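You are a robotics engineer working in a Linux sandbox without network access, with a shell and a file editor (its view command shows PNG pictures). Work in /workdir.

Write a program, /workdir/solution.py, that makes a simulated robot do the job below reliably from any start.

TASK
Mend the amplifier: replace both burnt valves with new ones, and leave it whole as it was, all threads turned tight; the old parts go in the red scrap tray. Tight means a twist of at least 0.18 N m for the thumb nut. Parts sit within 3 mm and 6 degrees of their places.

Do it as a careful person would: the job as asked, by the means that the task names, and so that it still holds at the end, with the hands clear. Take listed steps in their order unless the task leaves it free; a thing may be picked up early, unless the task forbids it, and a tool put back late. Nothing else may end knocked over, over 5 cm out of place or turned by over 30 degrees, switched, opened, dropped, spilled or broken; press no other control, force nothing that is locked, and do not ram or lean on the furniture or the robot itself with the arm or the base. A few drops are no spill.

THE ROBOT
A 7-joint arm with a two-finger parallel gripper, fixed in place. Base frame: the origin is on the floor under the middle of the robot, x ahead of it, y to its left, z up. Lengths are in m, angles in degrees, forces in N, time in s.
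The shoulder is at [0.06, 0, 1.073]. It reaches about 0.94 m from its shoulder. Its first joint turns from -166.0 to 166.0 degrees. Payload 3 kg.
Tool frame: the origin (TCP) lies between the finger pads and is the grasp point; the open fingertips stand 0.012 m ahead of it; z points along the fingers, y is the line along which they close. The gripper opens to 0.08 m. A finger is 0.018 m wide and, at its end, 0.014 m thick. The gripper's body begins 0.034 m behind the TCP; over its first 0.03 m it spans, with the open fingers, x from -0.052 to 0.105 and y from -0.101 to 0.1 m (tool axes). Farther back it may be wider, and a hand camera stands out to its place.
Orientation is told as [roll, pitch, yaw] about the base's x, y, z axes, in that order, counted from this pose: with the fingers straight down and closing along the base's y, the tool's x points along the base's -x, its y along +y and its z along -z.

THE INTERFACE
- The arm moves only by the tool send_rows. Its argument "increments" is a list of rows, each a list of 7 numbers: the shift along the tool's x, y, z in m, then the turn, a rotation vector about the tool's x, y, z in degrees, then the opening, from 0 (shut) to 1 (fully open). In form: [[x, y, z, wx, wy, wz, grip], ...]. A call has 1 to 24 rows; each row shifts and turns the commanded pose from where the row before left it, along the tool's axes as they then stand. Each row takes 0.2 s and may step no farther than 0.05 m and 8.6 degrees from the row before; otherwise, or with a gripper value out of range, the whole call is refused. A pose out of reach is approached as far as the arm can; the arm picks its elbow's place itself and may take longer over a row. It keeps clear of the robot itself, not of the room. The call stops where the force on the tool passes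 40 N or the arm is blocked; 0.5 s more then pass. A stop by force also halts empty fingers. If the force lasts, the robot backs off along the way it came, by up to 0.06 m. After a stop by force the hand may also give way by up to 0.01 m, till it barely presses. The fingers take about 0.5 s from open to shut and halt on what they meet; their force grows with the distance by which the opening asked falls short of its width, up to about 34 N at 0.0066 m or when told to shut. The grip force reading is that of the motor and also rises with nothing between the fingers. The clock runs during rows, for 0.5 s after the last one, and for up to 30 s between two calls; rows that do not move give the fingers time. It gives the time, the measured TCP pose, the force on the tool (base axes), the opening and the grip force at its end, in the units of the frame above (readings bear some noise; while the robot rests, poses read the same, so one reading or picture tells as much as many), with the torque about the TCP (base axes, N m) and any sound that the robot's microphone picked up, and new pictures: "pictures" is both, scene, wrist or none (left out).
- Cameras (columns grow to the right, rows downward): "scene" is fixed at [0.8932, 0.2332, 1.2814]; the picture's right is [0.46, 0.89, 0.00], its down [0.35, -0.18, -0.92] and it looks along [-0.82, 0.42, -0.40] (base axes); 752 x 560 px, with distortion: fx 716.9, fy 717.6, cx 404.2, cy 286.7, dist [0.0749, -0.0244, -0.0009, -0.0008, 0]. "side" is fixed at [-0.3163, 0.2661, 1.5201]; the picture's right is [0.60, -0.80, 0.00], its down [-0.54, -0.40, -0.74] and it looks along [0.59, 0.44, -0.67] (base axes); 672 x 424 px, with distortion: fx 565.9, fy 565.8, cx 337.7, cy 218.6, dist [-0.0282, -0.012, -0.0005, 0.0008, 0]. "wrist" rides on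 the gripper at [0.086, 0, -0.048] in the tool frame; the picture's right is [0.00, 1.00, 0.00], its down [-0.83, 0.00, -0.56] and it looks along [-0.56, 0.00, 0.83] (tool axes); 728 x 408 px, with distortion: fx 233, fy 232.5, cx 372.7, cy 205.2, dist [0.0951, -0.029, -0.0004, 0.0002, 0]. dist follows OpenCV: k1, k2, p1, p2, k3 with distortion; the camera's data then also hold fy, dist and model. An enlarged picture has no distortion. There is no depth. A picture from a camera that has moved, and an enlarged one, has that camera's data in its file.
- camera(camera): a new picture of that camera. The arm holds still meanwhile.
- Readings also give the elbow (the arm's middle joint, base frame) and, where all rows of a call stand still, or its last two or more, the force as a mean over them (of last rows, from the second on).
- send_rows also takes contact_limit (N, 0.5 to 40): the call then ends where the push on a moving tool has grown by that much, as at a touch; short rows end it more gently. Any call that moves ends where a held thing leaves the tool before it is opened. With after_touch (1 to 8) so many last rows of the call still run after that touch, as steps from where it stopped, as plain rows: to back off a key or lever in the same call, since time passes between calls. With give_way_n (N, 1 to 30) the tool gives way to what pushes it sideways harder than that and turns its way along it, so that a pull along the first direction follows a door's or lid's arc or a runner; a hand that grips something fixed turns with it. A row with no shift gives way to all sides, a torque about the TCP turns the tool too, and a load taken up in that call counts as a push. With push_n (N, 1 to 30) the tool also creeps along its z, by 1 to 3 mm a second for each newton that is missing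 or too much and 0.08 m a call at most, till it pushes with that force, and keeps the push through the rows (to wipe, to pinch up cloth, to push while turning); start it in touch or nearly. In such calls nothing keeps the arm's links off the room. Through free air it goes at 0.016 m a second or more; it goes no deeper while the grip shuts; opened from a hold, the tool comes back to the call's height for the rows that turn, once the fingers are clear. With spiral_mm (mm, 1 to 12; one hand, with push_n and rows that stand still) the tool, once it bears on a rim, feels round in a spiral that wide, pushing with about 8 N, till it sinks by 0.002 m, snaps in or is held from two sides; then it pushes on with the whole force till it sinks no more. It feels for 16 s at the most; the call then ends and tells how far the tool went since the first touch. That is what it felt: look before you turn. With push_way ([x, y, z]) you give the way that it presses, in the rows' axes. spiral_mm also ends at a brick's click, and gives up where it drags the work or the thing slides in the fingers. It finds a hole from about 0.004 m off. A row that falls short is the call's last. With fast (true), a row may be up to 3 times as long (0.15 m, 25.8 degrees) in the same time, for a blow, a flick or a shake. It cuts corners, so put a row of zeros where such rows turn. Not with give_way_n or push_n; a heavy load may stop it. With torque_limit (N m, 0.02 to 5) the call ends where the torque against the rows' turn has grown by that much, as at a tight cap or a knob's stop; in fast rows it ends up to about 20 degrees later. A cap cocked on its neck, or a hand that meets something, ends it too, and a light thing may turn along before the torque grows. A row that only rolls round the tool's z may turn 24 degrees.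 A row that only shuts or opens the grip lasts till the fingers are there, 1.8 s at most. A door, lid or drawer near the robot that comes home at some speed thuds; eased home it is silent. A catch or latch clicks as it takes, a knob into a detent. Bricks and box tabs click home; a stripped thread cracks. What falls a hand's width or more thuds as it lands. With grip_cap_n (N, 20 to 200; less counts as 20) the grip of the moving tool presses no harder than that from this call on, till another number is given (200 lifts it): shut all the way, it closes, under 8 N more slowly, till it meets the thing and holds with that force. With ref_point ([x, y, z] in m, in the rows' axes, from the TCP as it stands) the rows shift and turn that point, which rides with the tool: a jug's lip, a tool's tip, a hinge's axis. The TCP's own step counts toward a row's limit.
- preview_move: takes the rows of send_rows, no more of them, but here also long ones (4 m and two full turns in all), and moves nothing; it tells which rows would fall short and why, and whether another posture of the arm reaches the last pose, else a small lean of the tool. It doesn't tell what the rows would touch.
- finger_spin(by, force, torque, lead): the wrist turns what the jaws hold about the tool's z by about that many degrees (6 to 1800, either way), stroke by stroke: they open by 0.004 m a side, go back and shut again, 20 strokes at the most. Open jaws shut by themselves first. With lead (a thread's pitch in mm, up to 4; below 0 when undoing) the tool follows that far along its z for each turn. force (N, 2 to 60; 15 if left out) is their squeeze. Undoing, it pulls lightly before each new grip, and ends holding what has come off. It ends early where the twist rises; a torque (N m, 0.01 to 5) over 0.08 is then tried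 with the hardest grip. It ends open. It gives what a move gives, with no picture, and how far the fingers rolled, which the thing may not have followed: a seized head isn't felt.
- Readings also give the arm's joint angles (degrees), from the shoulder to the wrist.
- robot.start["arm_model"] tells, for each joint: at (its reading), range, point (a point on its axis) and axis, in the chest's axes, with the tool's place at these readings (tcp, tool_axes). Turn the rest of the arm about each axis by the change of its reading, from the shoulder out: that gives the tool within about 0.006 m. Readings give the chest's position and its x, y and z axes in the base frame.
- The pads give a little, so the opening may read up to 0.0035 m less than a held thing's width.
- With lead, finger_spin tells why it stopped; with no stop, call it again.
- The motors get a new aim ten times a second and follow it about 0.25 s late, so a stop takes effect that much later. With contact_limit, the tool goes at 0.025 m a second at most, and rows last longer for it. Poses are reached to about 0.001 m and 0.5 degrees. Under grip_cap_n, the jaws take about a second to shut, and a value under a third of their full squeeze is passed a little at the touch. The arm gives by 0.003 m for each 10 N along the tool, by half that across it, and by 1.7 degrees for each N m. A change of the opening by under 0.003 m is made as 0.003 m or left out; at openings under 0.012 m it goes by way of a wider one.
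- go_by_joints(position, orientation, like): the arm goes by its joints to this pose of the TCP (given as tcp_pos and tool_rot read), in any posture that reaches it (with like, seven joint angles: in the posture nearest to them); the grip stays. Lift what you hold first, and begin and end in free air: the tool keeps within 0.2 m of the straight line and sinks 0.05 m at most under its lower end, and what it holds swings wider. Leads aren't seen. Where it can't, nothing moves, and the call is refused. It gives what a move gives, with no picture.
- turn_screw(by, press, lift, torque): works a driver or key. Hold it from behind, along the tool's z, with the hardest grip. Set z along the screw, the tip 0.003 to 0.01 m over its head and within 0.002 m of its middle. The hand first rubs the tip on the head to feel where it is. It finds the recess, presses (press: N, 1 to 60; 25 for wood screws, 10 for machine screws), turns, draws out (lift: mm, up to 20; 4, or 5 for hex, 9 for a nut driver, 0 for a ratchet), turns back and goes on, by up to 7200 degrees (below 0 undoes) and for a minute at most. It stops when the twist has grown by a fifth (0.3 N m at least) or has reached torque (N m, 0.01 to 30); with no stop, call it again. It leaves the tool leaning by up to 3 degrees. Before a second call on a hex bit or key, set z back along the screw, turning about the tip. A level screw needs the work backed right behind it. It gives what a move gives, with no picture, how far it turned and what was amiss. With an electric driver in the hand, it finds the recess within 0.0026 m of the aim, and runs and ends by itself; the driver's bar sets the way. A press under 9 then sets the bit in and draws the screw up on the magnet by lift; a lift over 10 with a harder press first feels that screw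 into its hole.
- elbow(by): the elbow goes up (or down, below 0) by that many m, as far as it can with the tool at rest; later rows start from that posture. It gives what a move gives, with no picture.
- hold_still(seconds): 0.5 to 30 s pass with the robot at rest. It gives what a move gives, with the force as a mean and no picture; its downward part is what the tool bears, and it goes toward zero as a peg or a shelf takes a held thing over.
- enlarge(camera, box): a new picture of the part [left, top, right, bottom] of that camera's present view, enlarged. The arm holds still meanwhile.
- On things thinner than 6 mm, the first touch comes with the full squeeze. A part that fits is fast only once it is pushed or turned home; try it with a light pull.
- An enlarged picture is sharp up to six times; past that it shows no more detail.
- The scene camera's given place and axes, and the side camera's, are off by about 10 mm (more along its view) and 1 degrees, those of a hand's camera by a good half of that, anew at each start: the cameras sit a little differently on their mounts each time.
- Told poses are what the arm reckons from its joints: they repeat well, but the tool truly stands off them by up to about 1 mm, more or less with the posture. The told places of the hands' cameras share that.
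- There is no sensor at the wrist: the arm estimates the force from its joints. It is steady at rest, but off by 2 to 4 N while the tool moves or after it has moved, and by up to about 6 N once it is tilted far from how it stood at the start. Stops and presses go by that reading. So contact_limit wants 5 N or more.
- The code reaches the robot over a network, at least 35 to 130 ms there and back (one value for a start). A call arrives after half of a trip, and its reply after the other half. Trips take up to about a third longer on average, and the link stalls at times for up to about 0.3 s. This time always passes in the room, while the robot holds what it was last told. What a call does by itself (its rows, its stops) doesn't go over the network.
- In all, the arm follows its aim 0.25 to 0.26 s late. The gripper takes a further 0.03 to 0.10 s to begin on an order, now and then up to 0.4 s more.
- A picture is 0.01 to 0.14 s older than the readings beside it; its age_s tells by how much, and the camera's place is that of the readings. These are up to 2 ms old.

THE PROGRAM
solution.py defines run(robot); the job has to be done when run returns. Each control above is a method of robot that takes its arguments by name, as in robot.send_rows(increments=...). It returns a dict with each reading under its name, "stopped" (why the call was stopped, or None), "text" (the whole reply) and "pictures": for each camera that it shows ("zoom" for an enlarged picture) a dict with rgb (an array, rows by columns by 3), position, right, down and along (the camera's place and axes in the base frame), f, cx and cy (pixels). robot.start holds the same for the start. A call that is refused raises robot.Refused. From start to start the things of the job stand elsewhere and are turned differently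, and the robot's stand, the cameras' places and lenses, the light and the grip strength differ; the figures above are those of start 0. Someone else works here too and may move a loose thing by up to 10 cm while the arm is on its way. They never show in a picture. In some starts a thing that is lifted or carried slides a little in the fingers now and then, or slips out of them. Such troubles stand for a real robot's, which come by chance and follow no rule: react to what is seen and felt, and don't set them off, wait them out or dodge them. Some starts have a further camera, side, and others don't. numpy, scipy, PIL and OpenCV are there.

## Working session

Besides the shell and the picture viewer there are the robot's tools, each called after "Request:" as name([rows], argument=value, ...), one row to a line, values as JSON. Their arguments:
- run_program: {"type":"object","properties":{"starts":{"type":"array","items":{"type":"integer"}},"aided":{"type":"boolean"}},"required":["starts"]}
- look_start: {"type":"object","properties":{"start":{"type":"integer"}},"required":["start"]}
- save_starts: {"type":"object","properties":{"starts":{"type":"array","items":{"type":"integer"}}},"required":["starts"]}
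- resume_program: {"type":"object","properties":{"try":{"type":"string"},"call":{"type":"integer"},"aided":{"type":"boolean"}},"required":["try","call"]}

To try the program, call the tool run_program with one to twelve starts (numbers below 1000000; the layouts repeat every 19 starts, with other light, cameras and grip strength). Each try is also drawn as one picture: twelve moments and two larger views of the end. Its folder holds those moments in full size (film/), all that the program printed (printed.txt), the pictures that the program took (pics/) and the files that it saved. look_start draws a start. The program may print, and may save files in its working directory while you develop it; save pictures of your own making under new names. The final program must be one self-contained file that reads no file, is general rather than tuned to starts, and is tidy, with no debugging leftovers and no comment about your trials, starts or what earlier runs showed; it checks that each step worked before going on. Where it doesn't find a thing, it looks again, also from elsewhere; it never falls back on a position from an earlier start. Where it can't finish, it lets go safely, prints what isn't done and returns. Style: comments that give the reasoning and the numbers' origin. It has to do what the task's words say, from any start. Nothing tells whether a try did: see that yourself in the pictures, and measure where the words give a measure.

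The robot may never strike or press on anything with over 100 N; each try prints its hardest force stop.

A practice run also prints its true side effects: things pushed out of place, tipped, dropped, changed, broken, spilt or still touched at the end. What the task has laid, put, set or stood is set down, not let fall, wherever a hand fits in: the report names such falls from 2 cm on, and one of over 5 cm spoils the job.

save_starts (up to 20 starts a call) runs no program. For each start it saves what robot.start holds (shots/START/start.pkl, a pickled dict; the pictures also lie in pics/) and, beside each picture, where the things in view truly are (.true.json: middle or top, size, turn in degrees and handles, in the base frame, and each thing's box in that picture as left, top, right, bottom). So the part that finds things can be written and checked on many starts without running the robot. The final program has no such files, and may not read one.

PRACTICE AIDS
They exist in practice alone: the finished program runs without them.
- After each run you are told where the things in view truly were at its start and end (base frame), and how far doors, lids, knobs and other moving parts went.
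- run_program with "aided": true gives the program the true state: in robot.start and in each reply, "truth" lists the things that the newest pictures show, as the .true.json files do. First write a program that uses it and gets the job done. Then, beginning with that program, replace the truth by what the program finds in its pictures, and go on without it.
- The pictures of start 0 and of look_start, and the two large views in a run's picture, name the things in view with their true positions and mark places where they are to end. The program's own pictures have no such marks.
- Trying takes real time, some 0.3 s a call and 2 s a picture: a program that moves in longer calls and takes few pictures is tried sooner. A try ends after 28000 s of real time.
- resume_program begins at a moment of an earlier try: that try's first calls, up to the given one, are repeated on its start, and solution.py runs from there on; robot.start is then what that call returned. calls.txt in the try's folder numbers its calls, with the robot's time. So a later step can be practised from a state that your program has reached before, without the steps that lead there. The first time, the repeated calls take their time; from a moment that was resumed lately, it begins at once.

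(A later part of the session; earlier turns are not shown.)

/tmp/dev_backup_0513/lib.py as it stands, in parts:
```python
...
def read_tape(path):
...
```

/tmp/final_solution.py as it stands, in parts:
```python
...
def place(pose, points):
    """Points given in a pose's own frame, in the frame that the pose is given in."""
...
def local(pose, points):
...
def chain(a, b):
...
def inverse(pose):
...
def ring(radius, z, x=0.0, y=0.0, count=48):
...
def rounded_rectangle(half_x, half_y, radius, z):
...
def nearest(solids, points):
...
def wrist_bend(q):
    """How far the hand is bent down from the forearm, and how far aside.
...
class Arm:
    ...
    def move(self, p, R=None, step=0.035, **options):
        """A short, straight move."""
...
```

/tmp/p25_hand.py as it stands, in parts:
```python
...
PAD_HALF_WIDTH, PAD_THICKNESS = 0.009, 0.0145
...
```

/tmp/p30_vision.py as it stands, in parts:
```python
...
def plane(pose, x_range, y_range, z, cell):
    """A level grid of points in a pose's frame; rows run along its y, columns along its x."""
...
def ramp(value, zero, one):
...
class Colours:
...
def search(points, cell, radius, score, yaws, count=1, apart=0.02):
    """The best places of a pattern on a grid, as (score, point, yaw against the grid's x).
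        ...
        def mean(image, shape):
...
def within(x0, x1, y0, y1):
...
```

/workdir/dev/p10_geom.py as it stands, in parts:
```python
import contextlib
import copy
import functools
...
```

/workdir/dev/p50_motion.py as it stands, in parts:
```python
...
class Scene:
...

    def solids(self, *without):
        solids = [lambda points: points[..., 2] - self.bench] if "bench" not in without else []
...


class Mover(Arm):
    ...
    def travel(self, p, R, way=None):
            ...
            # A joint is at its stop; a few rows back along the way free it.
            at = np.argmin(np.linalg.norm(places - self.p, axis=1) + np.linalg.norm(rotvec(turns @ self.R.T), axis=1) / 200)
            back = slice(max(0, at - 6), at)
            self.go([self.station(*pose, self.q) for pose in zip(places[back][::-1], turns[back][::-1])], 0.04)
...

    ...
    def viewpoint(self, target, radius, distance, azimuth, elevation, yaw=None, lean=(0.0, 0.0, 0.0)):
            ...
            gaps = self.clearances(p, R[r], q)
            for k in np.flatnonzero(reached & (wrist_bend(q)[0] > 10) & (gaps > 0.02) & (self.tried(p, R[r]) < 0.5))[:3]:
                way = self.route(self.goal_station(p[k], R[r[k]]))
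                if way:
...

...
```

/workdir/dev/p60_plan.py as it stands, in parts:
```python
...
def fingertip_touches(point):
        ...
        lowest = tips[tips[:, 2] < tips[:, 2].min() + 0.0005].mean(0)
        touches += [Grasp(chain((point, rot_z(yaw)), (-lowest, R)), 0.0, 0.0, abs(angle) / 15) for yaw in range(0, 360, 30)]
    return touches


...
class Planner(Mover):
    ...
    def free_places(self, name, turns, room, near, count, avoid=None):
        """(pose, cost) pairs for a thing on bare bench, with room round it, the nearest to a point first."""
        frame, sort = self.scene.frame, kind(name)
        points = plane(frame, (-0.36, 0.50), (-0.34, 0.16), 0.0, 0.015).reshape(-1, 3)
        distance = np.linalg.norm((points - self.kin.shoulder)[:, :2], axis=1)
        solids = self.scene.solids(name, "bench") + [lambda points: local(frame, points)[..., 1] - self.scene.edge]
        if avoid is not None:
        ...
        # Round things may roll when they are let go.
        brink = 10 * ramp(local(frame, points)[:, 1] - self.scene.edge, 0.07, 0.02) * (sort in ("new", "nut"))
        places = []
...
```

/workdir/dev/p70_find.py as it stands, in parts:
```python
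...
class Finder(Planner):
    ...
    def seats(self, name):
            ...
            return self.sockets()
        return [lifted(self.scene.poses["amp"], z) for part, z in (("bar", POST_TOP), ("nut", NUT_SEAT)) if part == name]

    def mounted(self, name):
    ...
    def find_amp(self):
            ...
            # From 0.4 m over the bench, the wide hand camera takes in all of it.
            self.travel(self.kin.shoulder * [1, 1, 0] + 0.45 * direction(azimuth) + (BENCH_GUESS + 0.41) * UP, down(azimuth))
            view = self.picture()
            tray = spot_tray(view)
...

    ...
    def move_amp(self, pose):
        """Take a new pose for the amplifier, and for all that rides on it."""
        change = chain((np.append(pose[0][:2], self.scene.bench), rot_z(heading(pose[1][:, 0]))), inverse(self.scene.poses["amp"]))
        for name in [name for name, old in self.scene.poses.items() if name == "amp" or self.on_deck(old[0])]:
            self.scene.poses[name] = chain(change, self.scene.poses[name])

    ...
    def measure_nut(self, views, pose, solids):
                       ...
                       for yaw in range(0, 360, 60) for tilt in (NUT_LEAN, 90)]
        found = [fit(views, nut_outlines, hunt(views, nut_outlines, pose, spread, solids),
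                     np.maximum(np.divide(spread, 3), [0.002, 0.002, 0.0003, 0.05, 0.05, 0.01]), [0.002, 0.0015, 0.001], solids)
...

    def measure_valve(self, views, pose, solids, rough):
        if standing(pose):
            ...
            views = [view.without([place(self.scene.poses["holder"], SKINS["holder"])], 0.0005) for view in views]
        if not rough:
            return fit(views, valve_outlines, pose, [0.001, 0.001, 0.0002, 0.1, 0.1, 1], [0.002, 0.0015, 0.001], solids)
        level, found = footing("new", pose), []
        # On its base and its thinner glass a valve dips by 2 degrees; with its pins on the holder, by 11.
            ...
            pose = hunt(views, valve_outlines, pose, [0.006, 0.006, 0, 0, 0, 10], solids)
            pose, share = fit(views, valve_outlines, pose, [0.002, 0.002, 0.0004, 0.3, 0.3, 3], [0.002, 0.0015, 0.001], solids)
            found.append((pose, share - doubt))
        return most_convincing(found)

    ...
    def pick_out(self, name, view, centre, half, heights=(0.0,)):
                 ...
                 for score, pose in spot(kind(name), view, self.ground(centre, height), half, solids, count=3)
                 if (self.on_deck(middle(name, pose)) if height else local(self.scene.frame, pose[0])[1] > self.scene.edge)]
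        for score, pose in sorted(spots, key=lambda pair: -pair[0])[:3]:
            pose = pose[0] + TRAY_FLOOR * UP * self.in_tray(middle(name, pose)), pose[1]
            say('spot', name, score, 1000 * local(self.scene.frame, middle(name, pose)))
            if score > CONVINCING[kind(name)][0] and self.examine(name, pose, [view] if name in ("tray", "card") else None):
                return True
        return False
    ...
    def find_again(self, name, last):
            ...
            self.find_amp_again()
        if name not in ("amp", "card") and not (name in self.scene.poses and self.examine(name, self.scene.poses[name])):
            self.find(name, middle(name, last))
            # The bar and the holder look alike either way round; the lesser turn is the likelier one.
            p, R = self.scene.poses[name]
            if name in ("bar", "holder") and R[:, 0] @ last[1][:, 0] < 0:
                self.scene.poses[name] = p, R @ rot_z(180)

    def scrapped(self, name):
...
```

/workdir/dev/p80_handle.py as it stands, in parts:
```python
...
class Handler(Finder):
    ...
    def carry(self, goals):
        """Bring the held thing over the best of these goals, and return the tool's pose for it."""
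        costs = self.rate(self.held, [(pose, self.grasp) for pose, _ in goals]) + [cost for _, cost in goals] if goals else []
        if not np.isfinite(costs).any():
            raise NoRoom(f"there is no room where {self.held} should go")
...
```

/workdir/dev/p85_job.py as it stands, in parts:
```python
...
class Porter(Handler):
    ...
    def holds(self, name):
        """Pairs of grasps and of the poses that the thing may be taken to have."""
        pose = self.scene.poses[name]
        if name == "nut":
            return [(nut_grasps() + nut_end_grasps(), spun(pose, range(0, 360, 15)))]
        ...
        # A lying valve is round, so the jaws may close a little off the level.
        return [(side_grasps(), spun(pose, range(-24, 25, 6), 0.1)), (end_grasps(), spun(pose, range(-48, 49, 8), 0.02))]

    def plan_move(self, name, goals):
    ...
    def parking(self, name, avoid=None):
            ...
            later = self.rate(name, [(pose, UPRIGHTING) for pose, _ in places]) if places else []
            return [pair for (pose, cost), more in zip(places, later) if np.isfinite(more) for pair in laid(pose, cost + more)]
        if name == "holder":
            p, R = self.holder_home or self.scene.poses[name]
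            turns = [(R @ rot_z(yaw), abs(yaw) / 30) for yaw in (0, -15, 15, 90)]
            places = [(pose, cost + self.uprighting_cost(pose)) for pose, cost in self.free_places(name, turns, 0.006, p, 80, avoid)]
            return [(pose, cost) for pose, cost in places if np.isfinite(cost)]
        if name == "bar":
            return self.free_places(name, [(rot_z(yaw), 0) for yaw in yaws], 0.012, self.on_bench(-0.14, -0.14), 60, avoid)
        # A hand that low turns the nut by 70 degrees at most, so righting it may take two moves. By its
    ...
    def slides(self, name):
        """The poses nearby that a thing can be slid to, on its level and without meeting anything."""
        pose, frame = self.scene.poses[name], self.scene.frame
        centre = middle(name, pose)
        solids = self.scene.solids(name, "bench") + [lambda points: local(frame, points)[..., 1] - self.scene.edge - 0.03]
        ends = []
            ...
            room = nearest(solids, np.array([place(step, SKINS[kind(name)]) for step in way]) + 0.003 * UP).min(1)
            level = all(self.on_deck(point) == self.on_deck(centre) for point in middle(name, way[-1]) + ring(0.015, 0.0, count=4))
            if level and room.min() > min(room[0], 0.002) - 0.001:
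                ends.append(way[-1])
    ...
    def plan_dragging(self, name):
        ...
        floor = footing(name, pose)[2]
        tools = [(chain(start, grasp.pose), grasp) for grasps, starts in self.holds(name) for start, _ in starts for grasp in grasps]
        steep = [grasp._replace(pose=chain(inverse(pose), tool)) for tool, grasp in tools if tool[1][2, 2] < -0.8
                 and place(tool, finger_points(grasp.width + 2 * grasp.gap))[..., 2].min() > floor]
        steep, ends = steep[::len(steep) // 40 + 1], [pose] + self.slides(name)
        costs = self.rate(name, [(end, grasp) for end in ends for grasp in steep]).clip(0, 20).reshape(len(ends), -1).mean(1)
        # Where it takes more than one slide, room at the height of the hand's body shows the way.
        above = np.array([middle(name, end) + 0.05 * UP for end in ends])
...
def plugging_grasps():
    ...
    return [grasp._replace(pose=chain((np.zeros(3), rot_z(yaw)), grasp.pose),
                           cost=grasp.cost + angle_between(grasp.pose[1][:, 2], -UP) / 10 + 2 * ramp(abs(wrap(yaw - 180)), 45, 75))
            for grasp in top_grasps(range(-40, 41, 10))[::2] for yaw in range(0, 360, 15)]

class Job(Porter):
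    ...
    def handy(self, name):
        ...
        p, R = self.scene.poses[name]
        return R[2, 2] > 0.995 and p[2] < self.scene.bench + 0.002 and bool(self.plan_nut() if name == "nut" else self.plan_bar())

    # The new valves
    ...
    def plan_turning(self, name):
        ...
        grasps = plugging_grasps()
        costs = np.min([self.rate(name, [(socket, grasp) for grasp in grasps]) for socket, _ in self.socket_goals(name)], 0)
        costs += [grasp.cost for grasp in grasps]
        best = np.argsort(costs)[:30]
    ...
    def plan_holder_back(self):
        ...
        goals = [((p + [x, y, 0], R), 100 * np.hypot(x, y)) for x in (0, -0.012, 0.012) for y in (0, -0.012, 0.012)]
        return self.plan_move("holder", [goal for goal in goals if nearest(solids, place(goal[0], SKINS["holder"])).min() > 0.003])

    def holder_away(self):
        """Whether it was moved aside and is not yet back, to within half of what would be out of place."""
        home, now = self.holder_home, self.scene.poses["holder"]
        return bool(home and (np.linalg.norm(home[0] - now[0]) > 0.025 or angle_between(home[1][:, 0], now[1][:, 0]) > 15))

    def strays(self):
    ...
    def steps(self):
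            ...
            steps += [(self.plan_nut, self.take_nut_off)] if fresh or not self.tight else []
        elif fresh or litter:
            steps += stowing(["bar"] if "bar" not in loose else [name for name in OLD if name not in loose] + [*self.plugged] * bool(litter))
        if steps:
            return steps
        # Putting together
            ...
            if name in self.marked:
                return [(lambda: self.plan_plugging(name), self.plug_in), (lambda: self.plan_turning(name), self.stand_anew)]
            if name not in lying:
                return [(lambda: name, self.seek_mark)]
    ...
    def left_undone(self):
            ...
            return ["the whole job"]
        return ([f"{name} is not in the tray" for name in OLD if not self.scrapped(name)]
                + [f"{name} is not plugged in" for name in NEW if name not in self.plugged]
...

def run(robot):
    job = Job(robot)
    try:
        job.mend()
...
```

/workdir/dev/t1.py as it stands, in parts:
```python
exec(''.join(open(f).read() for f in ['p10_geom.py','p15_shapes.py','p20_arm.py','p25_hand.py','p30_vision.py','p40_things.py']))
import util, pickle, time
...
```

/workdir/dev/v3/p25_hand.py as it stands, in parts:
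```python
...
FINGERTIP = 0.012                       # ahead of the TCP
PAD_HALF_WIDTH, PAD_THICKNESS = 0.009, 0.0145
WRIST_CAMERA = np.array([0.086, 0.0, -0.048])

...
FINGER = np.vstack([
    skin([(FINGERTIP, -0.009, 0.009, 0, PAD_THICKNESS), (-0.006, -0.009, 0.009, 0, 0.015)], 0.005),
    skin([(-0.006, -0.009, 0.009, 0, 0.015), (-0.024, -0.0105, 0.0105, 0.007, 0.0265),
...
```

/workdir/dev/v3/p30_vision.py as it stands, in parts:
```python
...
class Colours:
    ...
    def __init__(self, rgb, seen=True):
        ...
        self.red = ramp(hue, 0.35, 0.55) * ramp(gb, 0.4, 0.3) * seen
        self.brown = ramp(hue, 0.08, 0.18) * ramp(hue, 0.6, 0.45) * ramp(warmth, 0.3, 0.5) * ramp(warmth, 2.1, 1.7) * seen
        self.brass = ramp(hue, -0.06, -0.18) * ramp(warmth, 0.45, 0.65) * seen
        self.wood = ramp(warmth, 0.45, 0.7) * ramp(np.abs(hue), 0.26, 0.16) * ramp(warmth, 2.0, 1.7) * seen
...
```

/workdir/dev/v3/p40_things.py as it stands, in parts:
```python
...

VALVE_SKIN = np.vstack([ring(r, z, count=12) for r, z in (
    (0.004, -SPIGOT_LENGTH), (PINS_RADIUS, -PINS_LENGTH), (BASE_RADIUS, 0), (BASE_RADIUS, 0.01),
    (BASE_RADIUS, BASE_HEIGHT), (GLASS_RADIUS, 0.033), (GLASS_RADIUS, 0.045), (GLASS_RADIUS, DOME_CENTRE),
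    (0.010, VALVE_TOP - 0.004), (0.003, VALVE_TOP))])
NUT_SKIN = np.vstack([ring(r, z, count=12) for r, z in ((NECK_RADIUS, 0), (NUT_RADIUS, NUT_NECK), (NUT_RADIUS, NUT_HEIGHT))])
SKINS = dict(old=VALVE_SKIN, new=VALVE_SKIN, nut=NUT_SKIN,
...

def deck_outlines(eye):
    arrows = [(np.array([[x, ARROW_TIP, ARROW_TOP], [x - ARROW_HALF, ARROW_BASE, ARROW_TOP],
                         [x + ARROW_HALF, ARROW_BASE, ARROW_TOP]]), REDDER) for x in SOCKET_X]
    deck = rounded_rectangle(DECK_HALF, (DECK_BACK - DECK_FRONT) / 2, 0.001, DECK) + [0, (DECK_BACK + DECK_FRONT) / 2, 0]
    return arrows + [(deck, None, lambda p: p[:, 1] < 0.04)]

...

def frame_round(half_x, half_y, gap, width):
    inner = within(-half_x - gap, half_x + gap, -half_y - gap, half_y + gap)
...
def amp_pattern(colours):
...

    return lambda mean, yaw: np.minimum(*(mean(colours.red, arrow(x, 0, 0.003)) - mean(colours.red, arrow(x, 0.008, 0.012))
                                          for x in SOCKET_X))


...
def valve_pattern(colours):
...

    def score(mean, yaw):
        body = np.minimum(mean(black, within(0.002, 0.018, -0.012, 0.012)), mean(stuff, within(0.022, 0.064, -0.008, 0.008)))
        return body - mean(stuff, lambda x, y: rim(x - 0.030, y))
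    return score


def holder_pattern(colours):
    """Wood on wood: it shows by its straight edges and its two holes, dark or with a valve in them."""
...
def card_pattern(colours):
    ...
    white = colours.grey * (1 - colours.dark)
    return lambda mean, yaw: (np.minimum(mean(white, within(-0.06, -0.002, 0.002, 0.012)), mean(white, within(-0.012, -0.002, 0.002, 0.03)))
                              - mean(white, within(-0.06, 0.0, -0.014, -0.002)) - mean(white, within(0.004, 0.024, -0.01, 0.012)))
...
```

```bash
cd /workdir/dev; mkdir -p v4; cp p[0-8][0-9]_*.py v4/; python3 - <<'E'
from ed import sub,between
sub('p10_geom.py','import contextlib\n','''"""Mend the valve amplifier: nut and bar off, burnt valves into the tray, new ones in, bar and nut on.

The hand camera finds and measures the things, and a model of the bench made from that checks every
move. A lying new valve is first stood up in the wooden holder, where its white mark can be seen
and its dome gripped. Each step is chosen from how things stand, so the job goes on from a mishap.
"""

import contextlib
''')
sub('p25_hand.py','PAD_HALF_WIDTH, PAD_THICKNESS = 0.009, 0.0145\n','')
sub('p25_hand.py','0, PAD_THICKNESS)','0, 0.0145)')
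sub('p30_vision.py','''        self.brown = ramp(hue, 0.08, 0.18) * ramp(hue, 0.6, 0.45) * ramp(warmth, 0.3, 0.5) * ramp(warmth, 2.1, 1.7) * seen
''','''        self.brown = (ramp(hue, 0.08, 0.18) * ramp(hue, 0.6, 0.45)
                      * ramp(warmth, 0.3, 0.5) * ramp(warmth, 2.1, 1.7) * seen)
''')
f='p40_things.py'
sub(f,'''for r, z in ((NECK_RADIUS, 0), (NUT_RADIUS, NUT_NECK), (NUT_RADIUS, NUT_HEIGHT))])''','''for r, z in (
    (NECK_RADIUS, 0), (NUT_RADIUS, NUT_NECK), (NUT_RADIUS, NUT_HEIGHT))])''')
sub(f,'''    deck = rounded_rectangle(DECK_HALF, (DECK_BACK - DECK_FRONT) / 2, 0.001, DECK) + [0, (DECK_BACK + DECK_FRONT) / 2, 0]
''','''    half_depth = (DECK_BACK - DECK_FRONT) / 2
    deck = rounded_rectangle(DECK_HALF, half_depth, 0.001, DECK) + [0, DECK_FRONT + half_depth, 0]
''')
sub(f,'''def deck_outlines(eye):''','''# Outlines depend on the eye's place in the thing's frame. Each is a loop of points, its contrast
# and, if only a part of it can be trusted, a test for that part.

def deck_outlines(eye):''')
sub(f,'''    return lambda mean, yaw: np.minimum(*(mean(colours.red, arrow(x, 0, 0.003)) - mean(colours.red, arrow(x, 0.008, 0.012))
                                          for x in SOCKET_X))
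''','''    def score(mean, yaw):
        return np.minimum(*(mean(colours.red, arrow(x, 0, 0.003)) - mean(colours.red, arrow(x, 0.008, 0.012))
                            for x in SOCKET_X))
    return score
''')
sub(f,'''        body = np.minimum(mean(black, within(0.002, 0.018, -0.012, 0.012)), mean(stuff, within(0.022, 0.064, -0.008, 0.008)))
''','''        body = np.minimum(mean(black, within(0.002, 0.018, -0.012, 0.012)),
                          mean(stuff, within(0.022, 0.064, -0.008, 0.008)))
''')
between(f,'    return lambda mean, yaw: (np.minimum(mean(white','\n\nLYING','''
    def score(mean, yaw):
        behind = np.minimum(mean(white, within(-0.06, -0.002, 0.002, 0.012)),
                            mean(white, within(-0.012, -0.002, 0.002, 0.03)))
        return behind - mean(white, within(-0.06, 0.0, -0.014, -0.002)) - mean(white, within(0.004, 0.024, -0.01, 0.012))
    return score
'''.replace("return behind - mean(white, within(-0.06, 0.0, -0.014, -0.002)) - mean(white, within(0.004, 0.024, -0.01, 0.012))","in_front = mean(white, within(-0.06, 0.0, -0.014, -0.002))\n        return behind - in_front - mean(white, within(0.004, 0.024, -0.01, 0.012))"))
sub(f,'''def frame_round(''','''# Patterns rate the places of a picture that is laid flat on a level; see search.

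def frame_round(''')
f='p50_motion.py'
sub(f,'''            at = np.argmin(np.linalg.norm(places - self.p, axis=1) + np.linalg.norm(rotvec(turns @ self.R.T), axis=1) / 200)
''','''            askew = np.linalg.norm(rotvec(turns @ self.R.T), axis=1)
            at = np.argmin(np.linalg.norm(places - self.p, axis=1) + askew / 200)
''')
sub(f,'''            for k in np.flatnonzero(reached & (wrist_bend(q)[0] > 10) & (gaps > 0.02) & (self.tried(p, R[r]) < 0.5))[:3]:
''','''            usable = reached & (wrist_bend(q)[0] > 10) & (gaps > 0.02) & (self.tried(p, R[r]) < 0.5)
            for k in np.flatnonzero(usable)[:3]:
''')
sub('p60_plan.py','''abs(angle) / 15) for yaw in range(0, 360, 30)]''','''abs(angle) / 15)
                    for yaw in range(0, 360, 30)]''')
f='p70_find.py'
sub(f,'''        return [lifted(self.scene.poses["amp"], z) for part, z in (("bar", POST_TOP), ("nut", NUT_SEAT)) if part == name]
''','''        heights = dict(bar=POST_TOP, nut=NUT_SEAT)
        return [lifted(self.scene.poses["amp"], heights[name])] if name in heights else []
''')
sub(f,'''            self.travel(self.kin.shoulder * [1, 1, 0] + 0.45 * direction(azimuth) + (BENCH_GUESS + 0.41) * UP, down(azimuth))
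''','''            out = self.kin.shoulder + 0.45 * direction(azimuth)
            self.travel(np.append(out[:2], BENCH_GUESS + 0.41), down(azimuth))
''')
sub(f,'''        change = chain((np.append(pose[0][:2], self.scene.bench), rot_z(heading(pose[1][:, 0]))), inverse(self.scene.poses["amp"]))
''','''        level = np.append(pose[0][:2], self.scene.bench), rot_z(heading(pose[1][:, 0]))
        change = chain(level, inverse(self.scene.poses["amp"]))
''')
between(f,'''        found = [fit(views, nut_outlines, hunt(''','''    def measure_valve''','''        return most_convincing(fit(views, nut_outlines, hunt(views, nut_outlines, pose, spread, solids),
                                   np.maximum(np.divide(spread, 3), [0.002, 0.002, 0.0003, 0.05, 0.05, 0.01]),
                                   [0.002, 0.0015, 0.001], solids) for pose, spread in trials)

''')
sub(f,'''            pose, share = fit(views, valve_outlines, pose, [0.002, 0.002, 0.0004, 0.3, 0.3, 3], [0.002, 0.0015, 0.001], solids)
''','''            pose, share = fit(views, valve_outlines, pose, [0.002, 0.002, 0.0004, 0.3, 0.3, 3], reaches, solids)
''')
sub(f,'''        if not rough:
            return fit(views, valve_outlines, pose, [0.001, 0.001, 0.0002, 0.1, 0.1, 1], [0.002, 0.0015, 0.001], solids)
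''','''        reaches = [0.002, 0.0015, 0.001]
        if not rough:
            return fit(views, valve_outlines, pose, [0.001, 0.001, 0.0002, 0.1, 0.1, 1], reaches, solids)
''')
sub(f,'''                 if (self.on_deck(middle(name, pose)) if height else local(self.scene.frame, pose[0])[1] > self.scene.edge)]
''','''                 if (self.on_deck(middle(name, pose)) if height else self.scene.inboard(pose[0]) > 0)]
''')
sub(f,'''            if score > CONVINCING[kind(name)][0] and self.examine(name, pose, [view] if name in ("tray", "card") else None):
''','''            views = [view] if name in ("tray", "card") else None        # large enough to be measured from afar
            if score > CONVINCING[kind(name)][0] and self.examine(name, pose, views):
''')
sub(f,'''        if name not in ("amp", "card") and not (name in self.scene.poses and self.examine(name, self.scene.poses[name])):
            self.find(name, middle(name, last))
            # The bar and the holder look alike either way round; the lesser turn is the likelier one.
            p, R = self.scene.poses[name]
            if name in ("bar", "holder") and R[:, 0] @ last[1][:, 0] < 0:
                self.scene.poses[name] = p, R @ rot_z(180)
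''','''        if name in ("amp", "card") or name in self.scene.poses and self.examine(name, self.scene.poses[name]):
            return
        self.find(name, middle(name, last))
        # The bar and the holder look alike either way round; the lesser turn is the likelier one.
        p, R = self.scene.poses[name]
        if name in ("bar", "holder") and R[:, 0] @ last[1][:, 0] < 0:
            self.scene.poses[name] = p, R @ rot_z(180)
''')
sub('p50_motion.py','''    def solids(self, *without):''','''    def inboard(self, points):
        """How far points are behind the bench's front edge."""
        return local(self.frame, points)[..., 1] - self.edge

    def solids(self, *without):''')
sub('p60_plan.py','[lambda points: local(frame, points)[..., 1] - self.scene.edge]','[self.scene.inboard]')
sub('p60_plan.py','ramp(local(frame, points)[:, 1] - self.scene.edge, 0.07','ramp(self.scene.inboard(points), 0.07')
sub('p60_plan.py','''        frame, sort = self.scene.frame, kind(name)
        points = plane(frame,''','''        sort = kind(name)
        points = plane(self.scene.frame,''')
sub('p80_handle.py','''        costs = self.rate(self.held, [(pose, self.grasp) for pose, _ in goals]) + [cost for _, cost in goals] if goals else []
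''','''        pairs = [(pose, self.grasp) for pose, _ in goals]
        costs = self.rate(self.held, pairs) + [cost for _, cost in goals] if goals else []
''')
f='p85_job.py'
sub(f,'''0.1)), (end_grasps(),''','''0.1)),
                (end_grasps(),''')
sub(f,'''zip(places, later) if np.isfinite(more) for pair''','''zip(places, later) if np.isfinite(more)
                    for pair''')
sub(f,'''            places = [(pose, cost + self.uprighting_cost(pose)) for pose, cost in self.free_places(name, turns, 0.006, p, 80, avoid)]
''','''            places = [(pose, cost + self.uprighting_cost(pose))
                      for pose, cost in self.free_places(name, turns, 0.006, p, 80, avoid)]
''')
sub(f,'''            return self.free_places(name, [(rot_z(yaw), 0) for yaw in yaws], 0.012,''','''            turns = [(rot_z(yaw), 0) for yaw in yaws]
            return self.free_places(name, turns, 0.012,''')
sub(f,'''        pose, frame = self.scene.poses[name], self.scene.frame
''','''        pose = self.scene.poses[name]
''')
sub(f,'[lambda points: local(frame, points)[..., 1] - self.scene.edge - 0.03]','[lambda points: self.scene.inboard(points) - 0.03]')
sub(f,'''            level = all(self.on_deck(point) == self.on_deck(centre) for point in middle(name, way[-1]) + ring(0.015, 0.0, count=4))
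''','''            under = middle(name, way[-1]) + ring(0.015, 0.0, count=4)
            level = all(self.on_deck(point) == self.on_deck(centre) for point in under)
''')
sub(f,'''(chain(start, grasp.pose), grasp) for grasps, starts''','''(chain(start, grasp.pose), grasp)
                 for grasps, starts''')
sub(f,'''        costs = self.rate(name, [(end, grasp) for end in ends for grasp in steep]).clip(0, 20).reshape(len(ends), -1).mean(1)
''','''        costs = self.rate(name, list(itertools.product(ends, steep))).clip(0, 20).reshape(len(ends), -1).mean(1)
''')
sub(f,'''-UP) / 10 + 2 * ramp(abs(wrap(yaw - 180)), 45, 75))''','''-UP) / 10
                           + 2 * ramp(abs(wrap(yaw - 180)), 45, 75))''')
sub(f,'''        return R[2, 2] > 0.995 and p[2] < self.scene.bench + 0.002 and bool(self.plan_nut() if name == "nut" else self.plan_bar())
''','''        planner = self.plan_nut if name == "nut" else self.plan_bar
        return R[2, 2] > 0.995 and p[2] < self.scene.bench + 0.002 and bool(planner())
''')
sub(f,'''for grasp in grasps]) for socket, _ in self.socket_goals(name)], 0)''','''for grasp in grasps])
                        for socket, _ in self.socket_goals(name)], 0)''')
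sub(f,'''        return self.plan_move("holder", [goal for goal in goals if nearest(solids, place(goal[0], SKINS["holder"])).min() > 0.003])
''','''        goals = [(pose, cost) for pose, cost in goals if nearest(solids, place(pose, SKINS["holder"])).min() > 0.003]
        return self.plan_move("holder", goals)
''')
sub(f,'''        home, now = self.holder_home, self.scene.poses["holder"]
        return bool(home and (np.linalg.norm(home[0] - now[0]) > 0.025 or angle_between(home[1][:, 0], now[1][:, 0]) > 15))
''','''        if self.holder_home is None or "holder" not in self.scene.poses:
            return self.holder_home is not None
        shift, turned = chain(inverse(self.holder_home), self.scene.poses["holder"])
        return bool(np.linalg.norm(shift) > 0.025 or abs(heading(turned[:, 0])) > 15)
''')
sub(f,'''        elif fresh or litter:
            steps += stowing(["bar"] if "bar" not in loose else [name for name in OLD if name not in loose] + [*self.plugged] * bool(litter))
''','''        elif fresh or litter:
            valves = [name for name in OLD if name not in loose] + (sorted(self.plugged) if litter else [])
            steps += stowing(valves if "bar" in loose else ["bar"])
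''')
sub(f,'''self.plug_in), (lambda: self.plan_turning''','''self.plug_in),
                        (lambda: self.plan_turning''')
between(f,'''        return ([f"{name} is not in the tray"''','''\n\ndef run(robot)''','''        wants = [(self.scrapped(name), f"{name} is not in the tray") for name in OLD]
        wants += [(name in self.plugged, f"{name} is not plugged in") for name in NEW]
        wants += [(self.mounted("bar"), "the bar is not on"), (self.tight, "the nut is not back on tight"),
                  (not self.holder_away(), "the holder is not back in its place")]
        return [lack for done, lack in wants if not done]
''')
E
python3 final.py; cat > t72.py <<'E'
"""replay a run offline and compare the arguments of each call"""
from lib import *
import io,contextlib
say=lambda *a:None
for run_ in sys.argv[1:]:
    tape=read_tape(run_)
    class R:
        start=tape[0][2]; n=0
        class Refused(Exception): pass
        def __getattr__(s,name):
            def call(**k):
                R.n+=1
                if R.n>=len(tape): raise SystemExit
                n0,k0,r=tape[R.n]
                same=n0==name and k.keys()==k0.keys() and all(k[x]==k0[x] if isinstance(k[x],str) else np.shape(k[x])==np.shape(k0[x]) and np.allclose(k[x],k0[x],atol=1e-4) for x in k)
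                if not same: print(run_,'differs at',R.n,'of',len(tape),name,n0,str(k)[:90],str(k0)[:90]); raise SystemExit
                return r
            return call
    with contextlib.suppress(SystemExit): run(R()); print(run_,'same to the end',R.n)
E
./mk t72.py 036_start212 036_start211
```

```text
unused local deck_outlines {'eye'}
unused local nut_face_outlines {'eye'}
unused local holder_outlines {'eye'}
unused local card_outlines {'eye'}
unused local score {'yaw'}
unused local score {'yaw'}
unused local score {'yaw'}
2556 lines
calibrate [0.4569, 0.4416, 0.7397] -44.9434 0.9 [0.0008, 0.0061, -0.0003, -0.0136, 0.4608, 0.2005]
lower [0.5474, 0.1657, 23.7347]
lower [0.4474, -0.3343, 23.7347]
calibrate [0.4569, 0.4416, 0.7404] -44.9727 0.9118 [0.0009, 0.0064, -0.0009, -0.0287, 0.4495, 0.2179]
spot card 1.0 [345.0, 141.0, 8.0]
examine card 0.9885 [346.185, 142.3707, 7.9999] -1.2798
spot tray 0.713 [273.8318, -106.1783, 8.0]
examine tray 1.0 [272.7333, -110.1543, 7.6059] 164.2049
spot holder 1.6199 [258.0, 60.0, 8.0]
examine holder 0.9943 [259.325, 59.8053, 8.3614] 3.9958
examine new 0 0.253 [220.226, 58.5863, 53.3739] 3.9958
examine new 0 0.2328 [293.8455, 67.4804, 53.3727] 3.9958
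spot new 0 0.8736 [349.0358, 88.5594, 16.0]
examine new 0 0.8117 [347.8455, 79.1246, 15.7892] 79.076
spot new 1 0.7952 [271.0, 18.0, 16.0]
examine new 1 0.7365 [273.3026, 15.4262, 15.5067] 10.1082
PLAN nut 0.0881 [0.0, 0.0, 14.8] [0.0, 0.0, -1.0] 26.0 goal [0.0, 0.0, 146.0]
confirm nut 0.9479 [0.1318, 0.3319, -0.1268] -0.0
lower [0.1263, -0.1335, -0.2813]
spin 2.3196
036_start212 differs at 53 of 290 send_rows send_rows {'increments': [[0.00037762954435979084, 0.00024149071193538903, 0.00038770185861920515, - {'increments': [[0.00037762954435979084, 0.00024149071193538903, 0.00038770185861920515, 0
calibrate [0.7849, 0.0901, 0.7386] -89.9459 0.933 [-0.0024, -0.0033, 0.0042, -0.1046, 0.013, -0.1482]
lower [-0.5321, 0.3035, 24.4178]
lower [-0.4321, 0.1035, 24.4178]
calibrate [0.7849, 0.0901, 0.74] -89.9478 0.9328 [-0.0024, -0.0025, 0.0031, -0.1025, 0.0077, -0.1477]
spot card 1.0 [321.0, 149.0, 8.0]
examine card 0.8502 [326.3585, 150.5791, 7.9999] 0.3253
spot tray 0.8299 [313.2859, -100.055, 8.0]
examine tray 1.0 [314.5732, -102.2597, 7.5691] 4.3125
spot holder 1.4141 [288.0, 56.0, 8.0]
examine holder 0.9681 [287.8696, 54.8076, 8.2862] 1.3123
examine new 0 0.2139 [248.6639, 53.8228, 53.3042] 1.3123
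examine new 0 0.214 [322.2155, 60.6074, 53.2832] 1.3123
spot new 0 0.8692 [371.0121, 108.9823, 16.0]
examine new 0 0.7222 [370.2319, 95.4111, 15.5475] 85.6286
spot new 1 0.7333 [326.7178, 3.964, 16.0]
examine new 1 0.6268 [330.1167, 1.4786, 15.5608] 0.3716
PLAN nut 0.0721 [0.0, 0.0, 14.8] [0.0, 0.0, -1.0] 26.0 goal [0.0, 0.0, 146.0]
confirm nut 0.9375 [-0.1683, -0.1634, -0.1261] 0.0
lower [-0.45, -0.1855, -0.4792]
spin 2.721
036_start211 differs at 54 of 311 send_rows send_rows {'increments': [[0.00016456866176869358, 0.00032188580649766856, 0.0012330522268947516, 0. {'increments': [[0.00016456866176869358, 0.00032188580649766856, 0.0012330522268947516, 0.
```

```bash
cd /workdir/dev; ls; cat build.sh; cat final.py; wc -l p*.py
```

```text
base0.py
build.sh
dbg.py
dr
drop.py
drop2.py
e1.py
e10.py
e11.py
e2.py
e3.py
e4.py
e5.py
e6.py
e7.py
e8.py
e9.py
ed.py
final.py
layouts.pkl
lg
lib.py
logpics.py
main.py
mis
mk
mk19.py
mock.py
moved.py
offline.py
p10_geom.py
p15_shapes.py
p20_arm.py
p25_hand.py
p30_vision.py
p40_things.py
p50_motion.py
p60_plan.py
p70_find.py
p80_handle.py
p85_job.py
pv
replug.py
slips.py
t1.py
t10.py
t11.py
t12.py
t13.py
t14.py
t15.py
t16.py
t17.py
t18.py
t19.py
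t2.py
t20.py
t21.py
t22.py
t23.py
t24.py
t25.py
t26.py
t27.py
t3.py
t30.py
t31.py
t32.py
t33.py
t4.py
t40.py
t41.py
t42.py
t43.py
t44.py
t5.py
t50.py
t51.py
t52.py
t53.py
t54.py
t55.py
t6.py
t60.py
t61.py
t62.py
t63.py
t64.py
t7.py
t70.py
t71.py
t72.py
t8.py
t9.py
tape.py
tmp_main.py
tq.py
util.py
v1
v2
v3
v4
#!/bin/bash
# build.sh MAIN [run call]: development build
cd /workdir/dev
cat p[0-8][0-9]_*.py $1 tape.py > ../solution.py
if [ -n "$2" ]; then echo "RESUME=('$(basename $(ls -d ../runs/$2*))',$3)" >> ../solution.py; fi
python3 -m py_compile ../solution.py && wc -l ../solution.py
"""Builds the final solution.py from the parts, without the practice logging, and lints it."""
import glob,ast,re,collections
src=''.join(open(f).read() for f in sorted(glob.glob('/workdir/dev/p[0-8][0-9]_*.py')))
src='\n'.join(l for l in src.split('\n') if not l.strip().startswith('say(') and '#DEV' not in l)
src=re.sub(r'\n{4,}','\n\n\n',src)
src=re.sub(r'(?<=[^\n])\n\n(# -{20,}\n# )',r'\n\n\n\1',src).rstrip('\n')+'\n'
tree=ast.parse(src); assert 'say(' not in src and '_tb' not in src
words=collections.Counter(re.findall(r'[A-Za-z_]\w*',src))
for n in ast.walk(tree):
    names=[n.name] if isinstance(n,(ast.FunctionDef,ast.ClassDef)) else [n.id] if isinstance(n,ast.Name) and isinstance(n.ctx,ast.Store) else [n.attr] if isinstance(n,ast.Attribute) and isinstance(n.ctx,ast.Store) else [(n.asname or n.name)] if isinstance(n,ast.alias) else []
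    for x in names:
        if words[x]<2 and x!='run': print('unused',x)
for f in ast.walk(tree):
    if isinstance(f,ast.FunctionDef):
        st={n.id for n in ast.walk(f) if isinstance(n,ast.Name) and isinstance(n.ctx,ast.Store)}|{a.arg for a in f.args.args}
        ld={n.id for n in ast.walk(f) if isinstance(n,ast.Name) and isinstance(n.ctx,ast.Load)}
        if st-ld-{'_','self'}: print('unused local',f.name,st-ld-{'_','self'})
for k,l in enumerate(src.split('\n'),1):
    if len(l)>120: print(k,len(l),l.strip()[:200])
open('/tmp/final_solution.py','w').write(src); print(len(src.split('\n')),'lines')
   103 p10_geom.py
    76 p15_shapes.py
   156 p20_arm.py
    41 p25_hand.py
   263 p30_vision.py
   386 p40_things.py
   275 p50_motion.py
   190 p60_plan.py
   381 p70_find.py
   155 p80_handle.py
   550 p85_job.py
  2576 total
```

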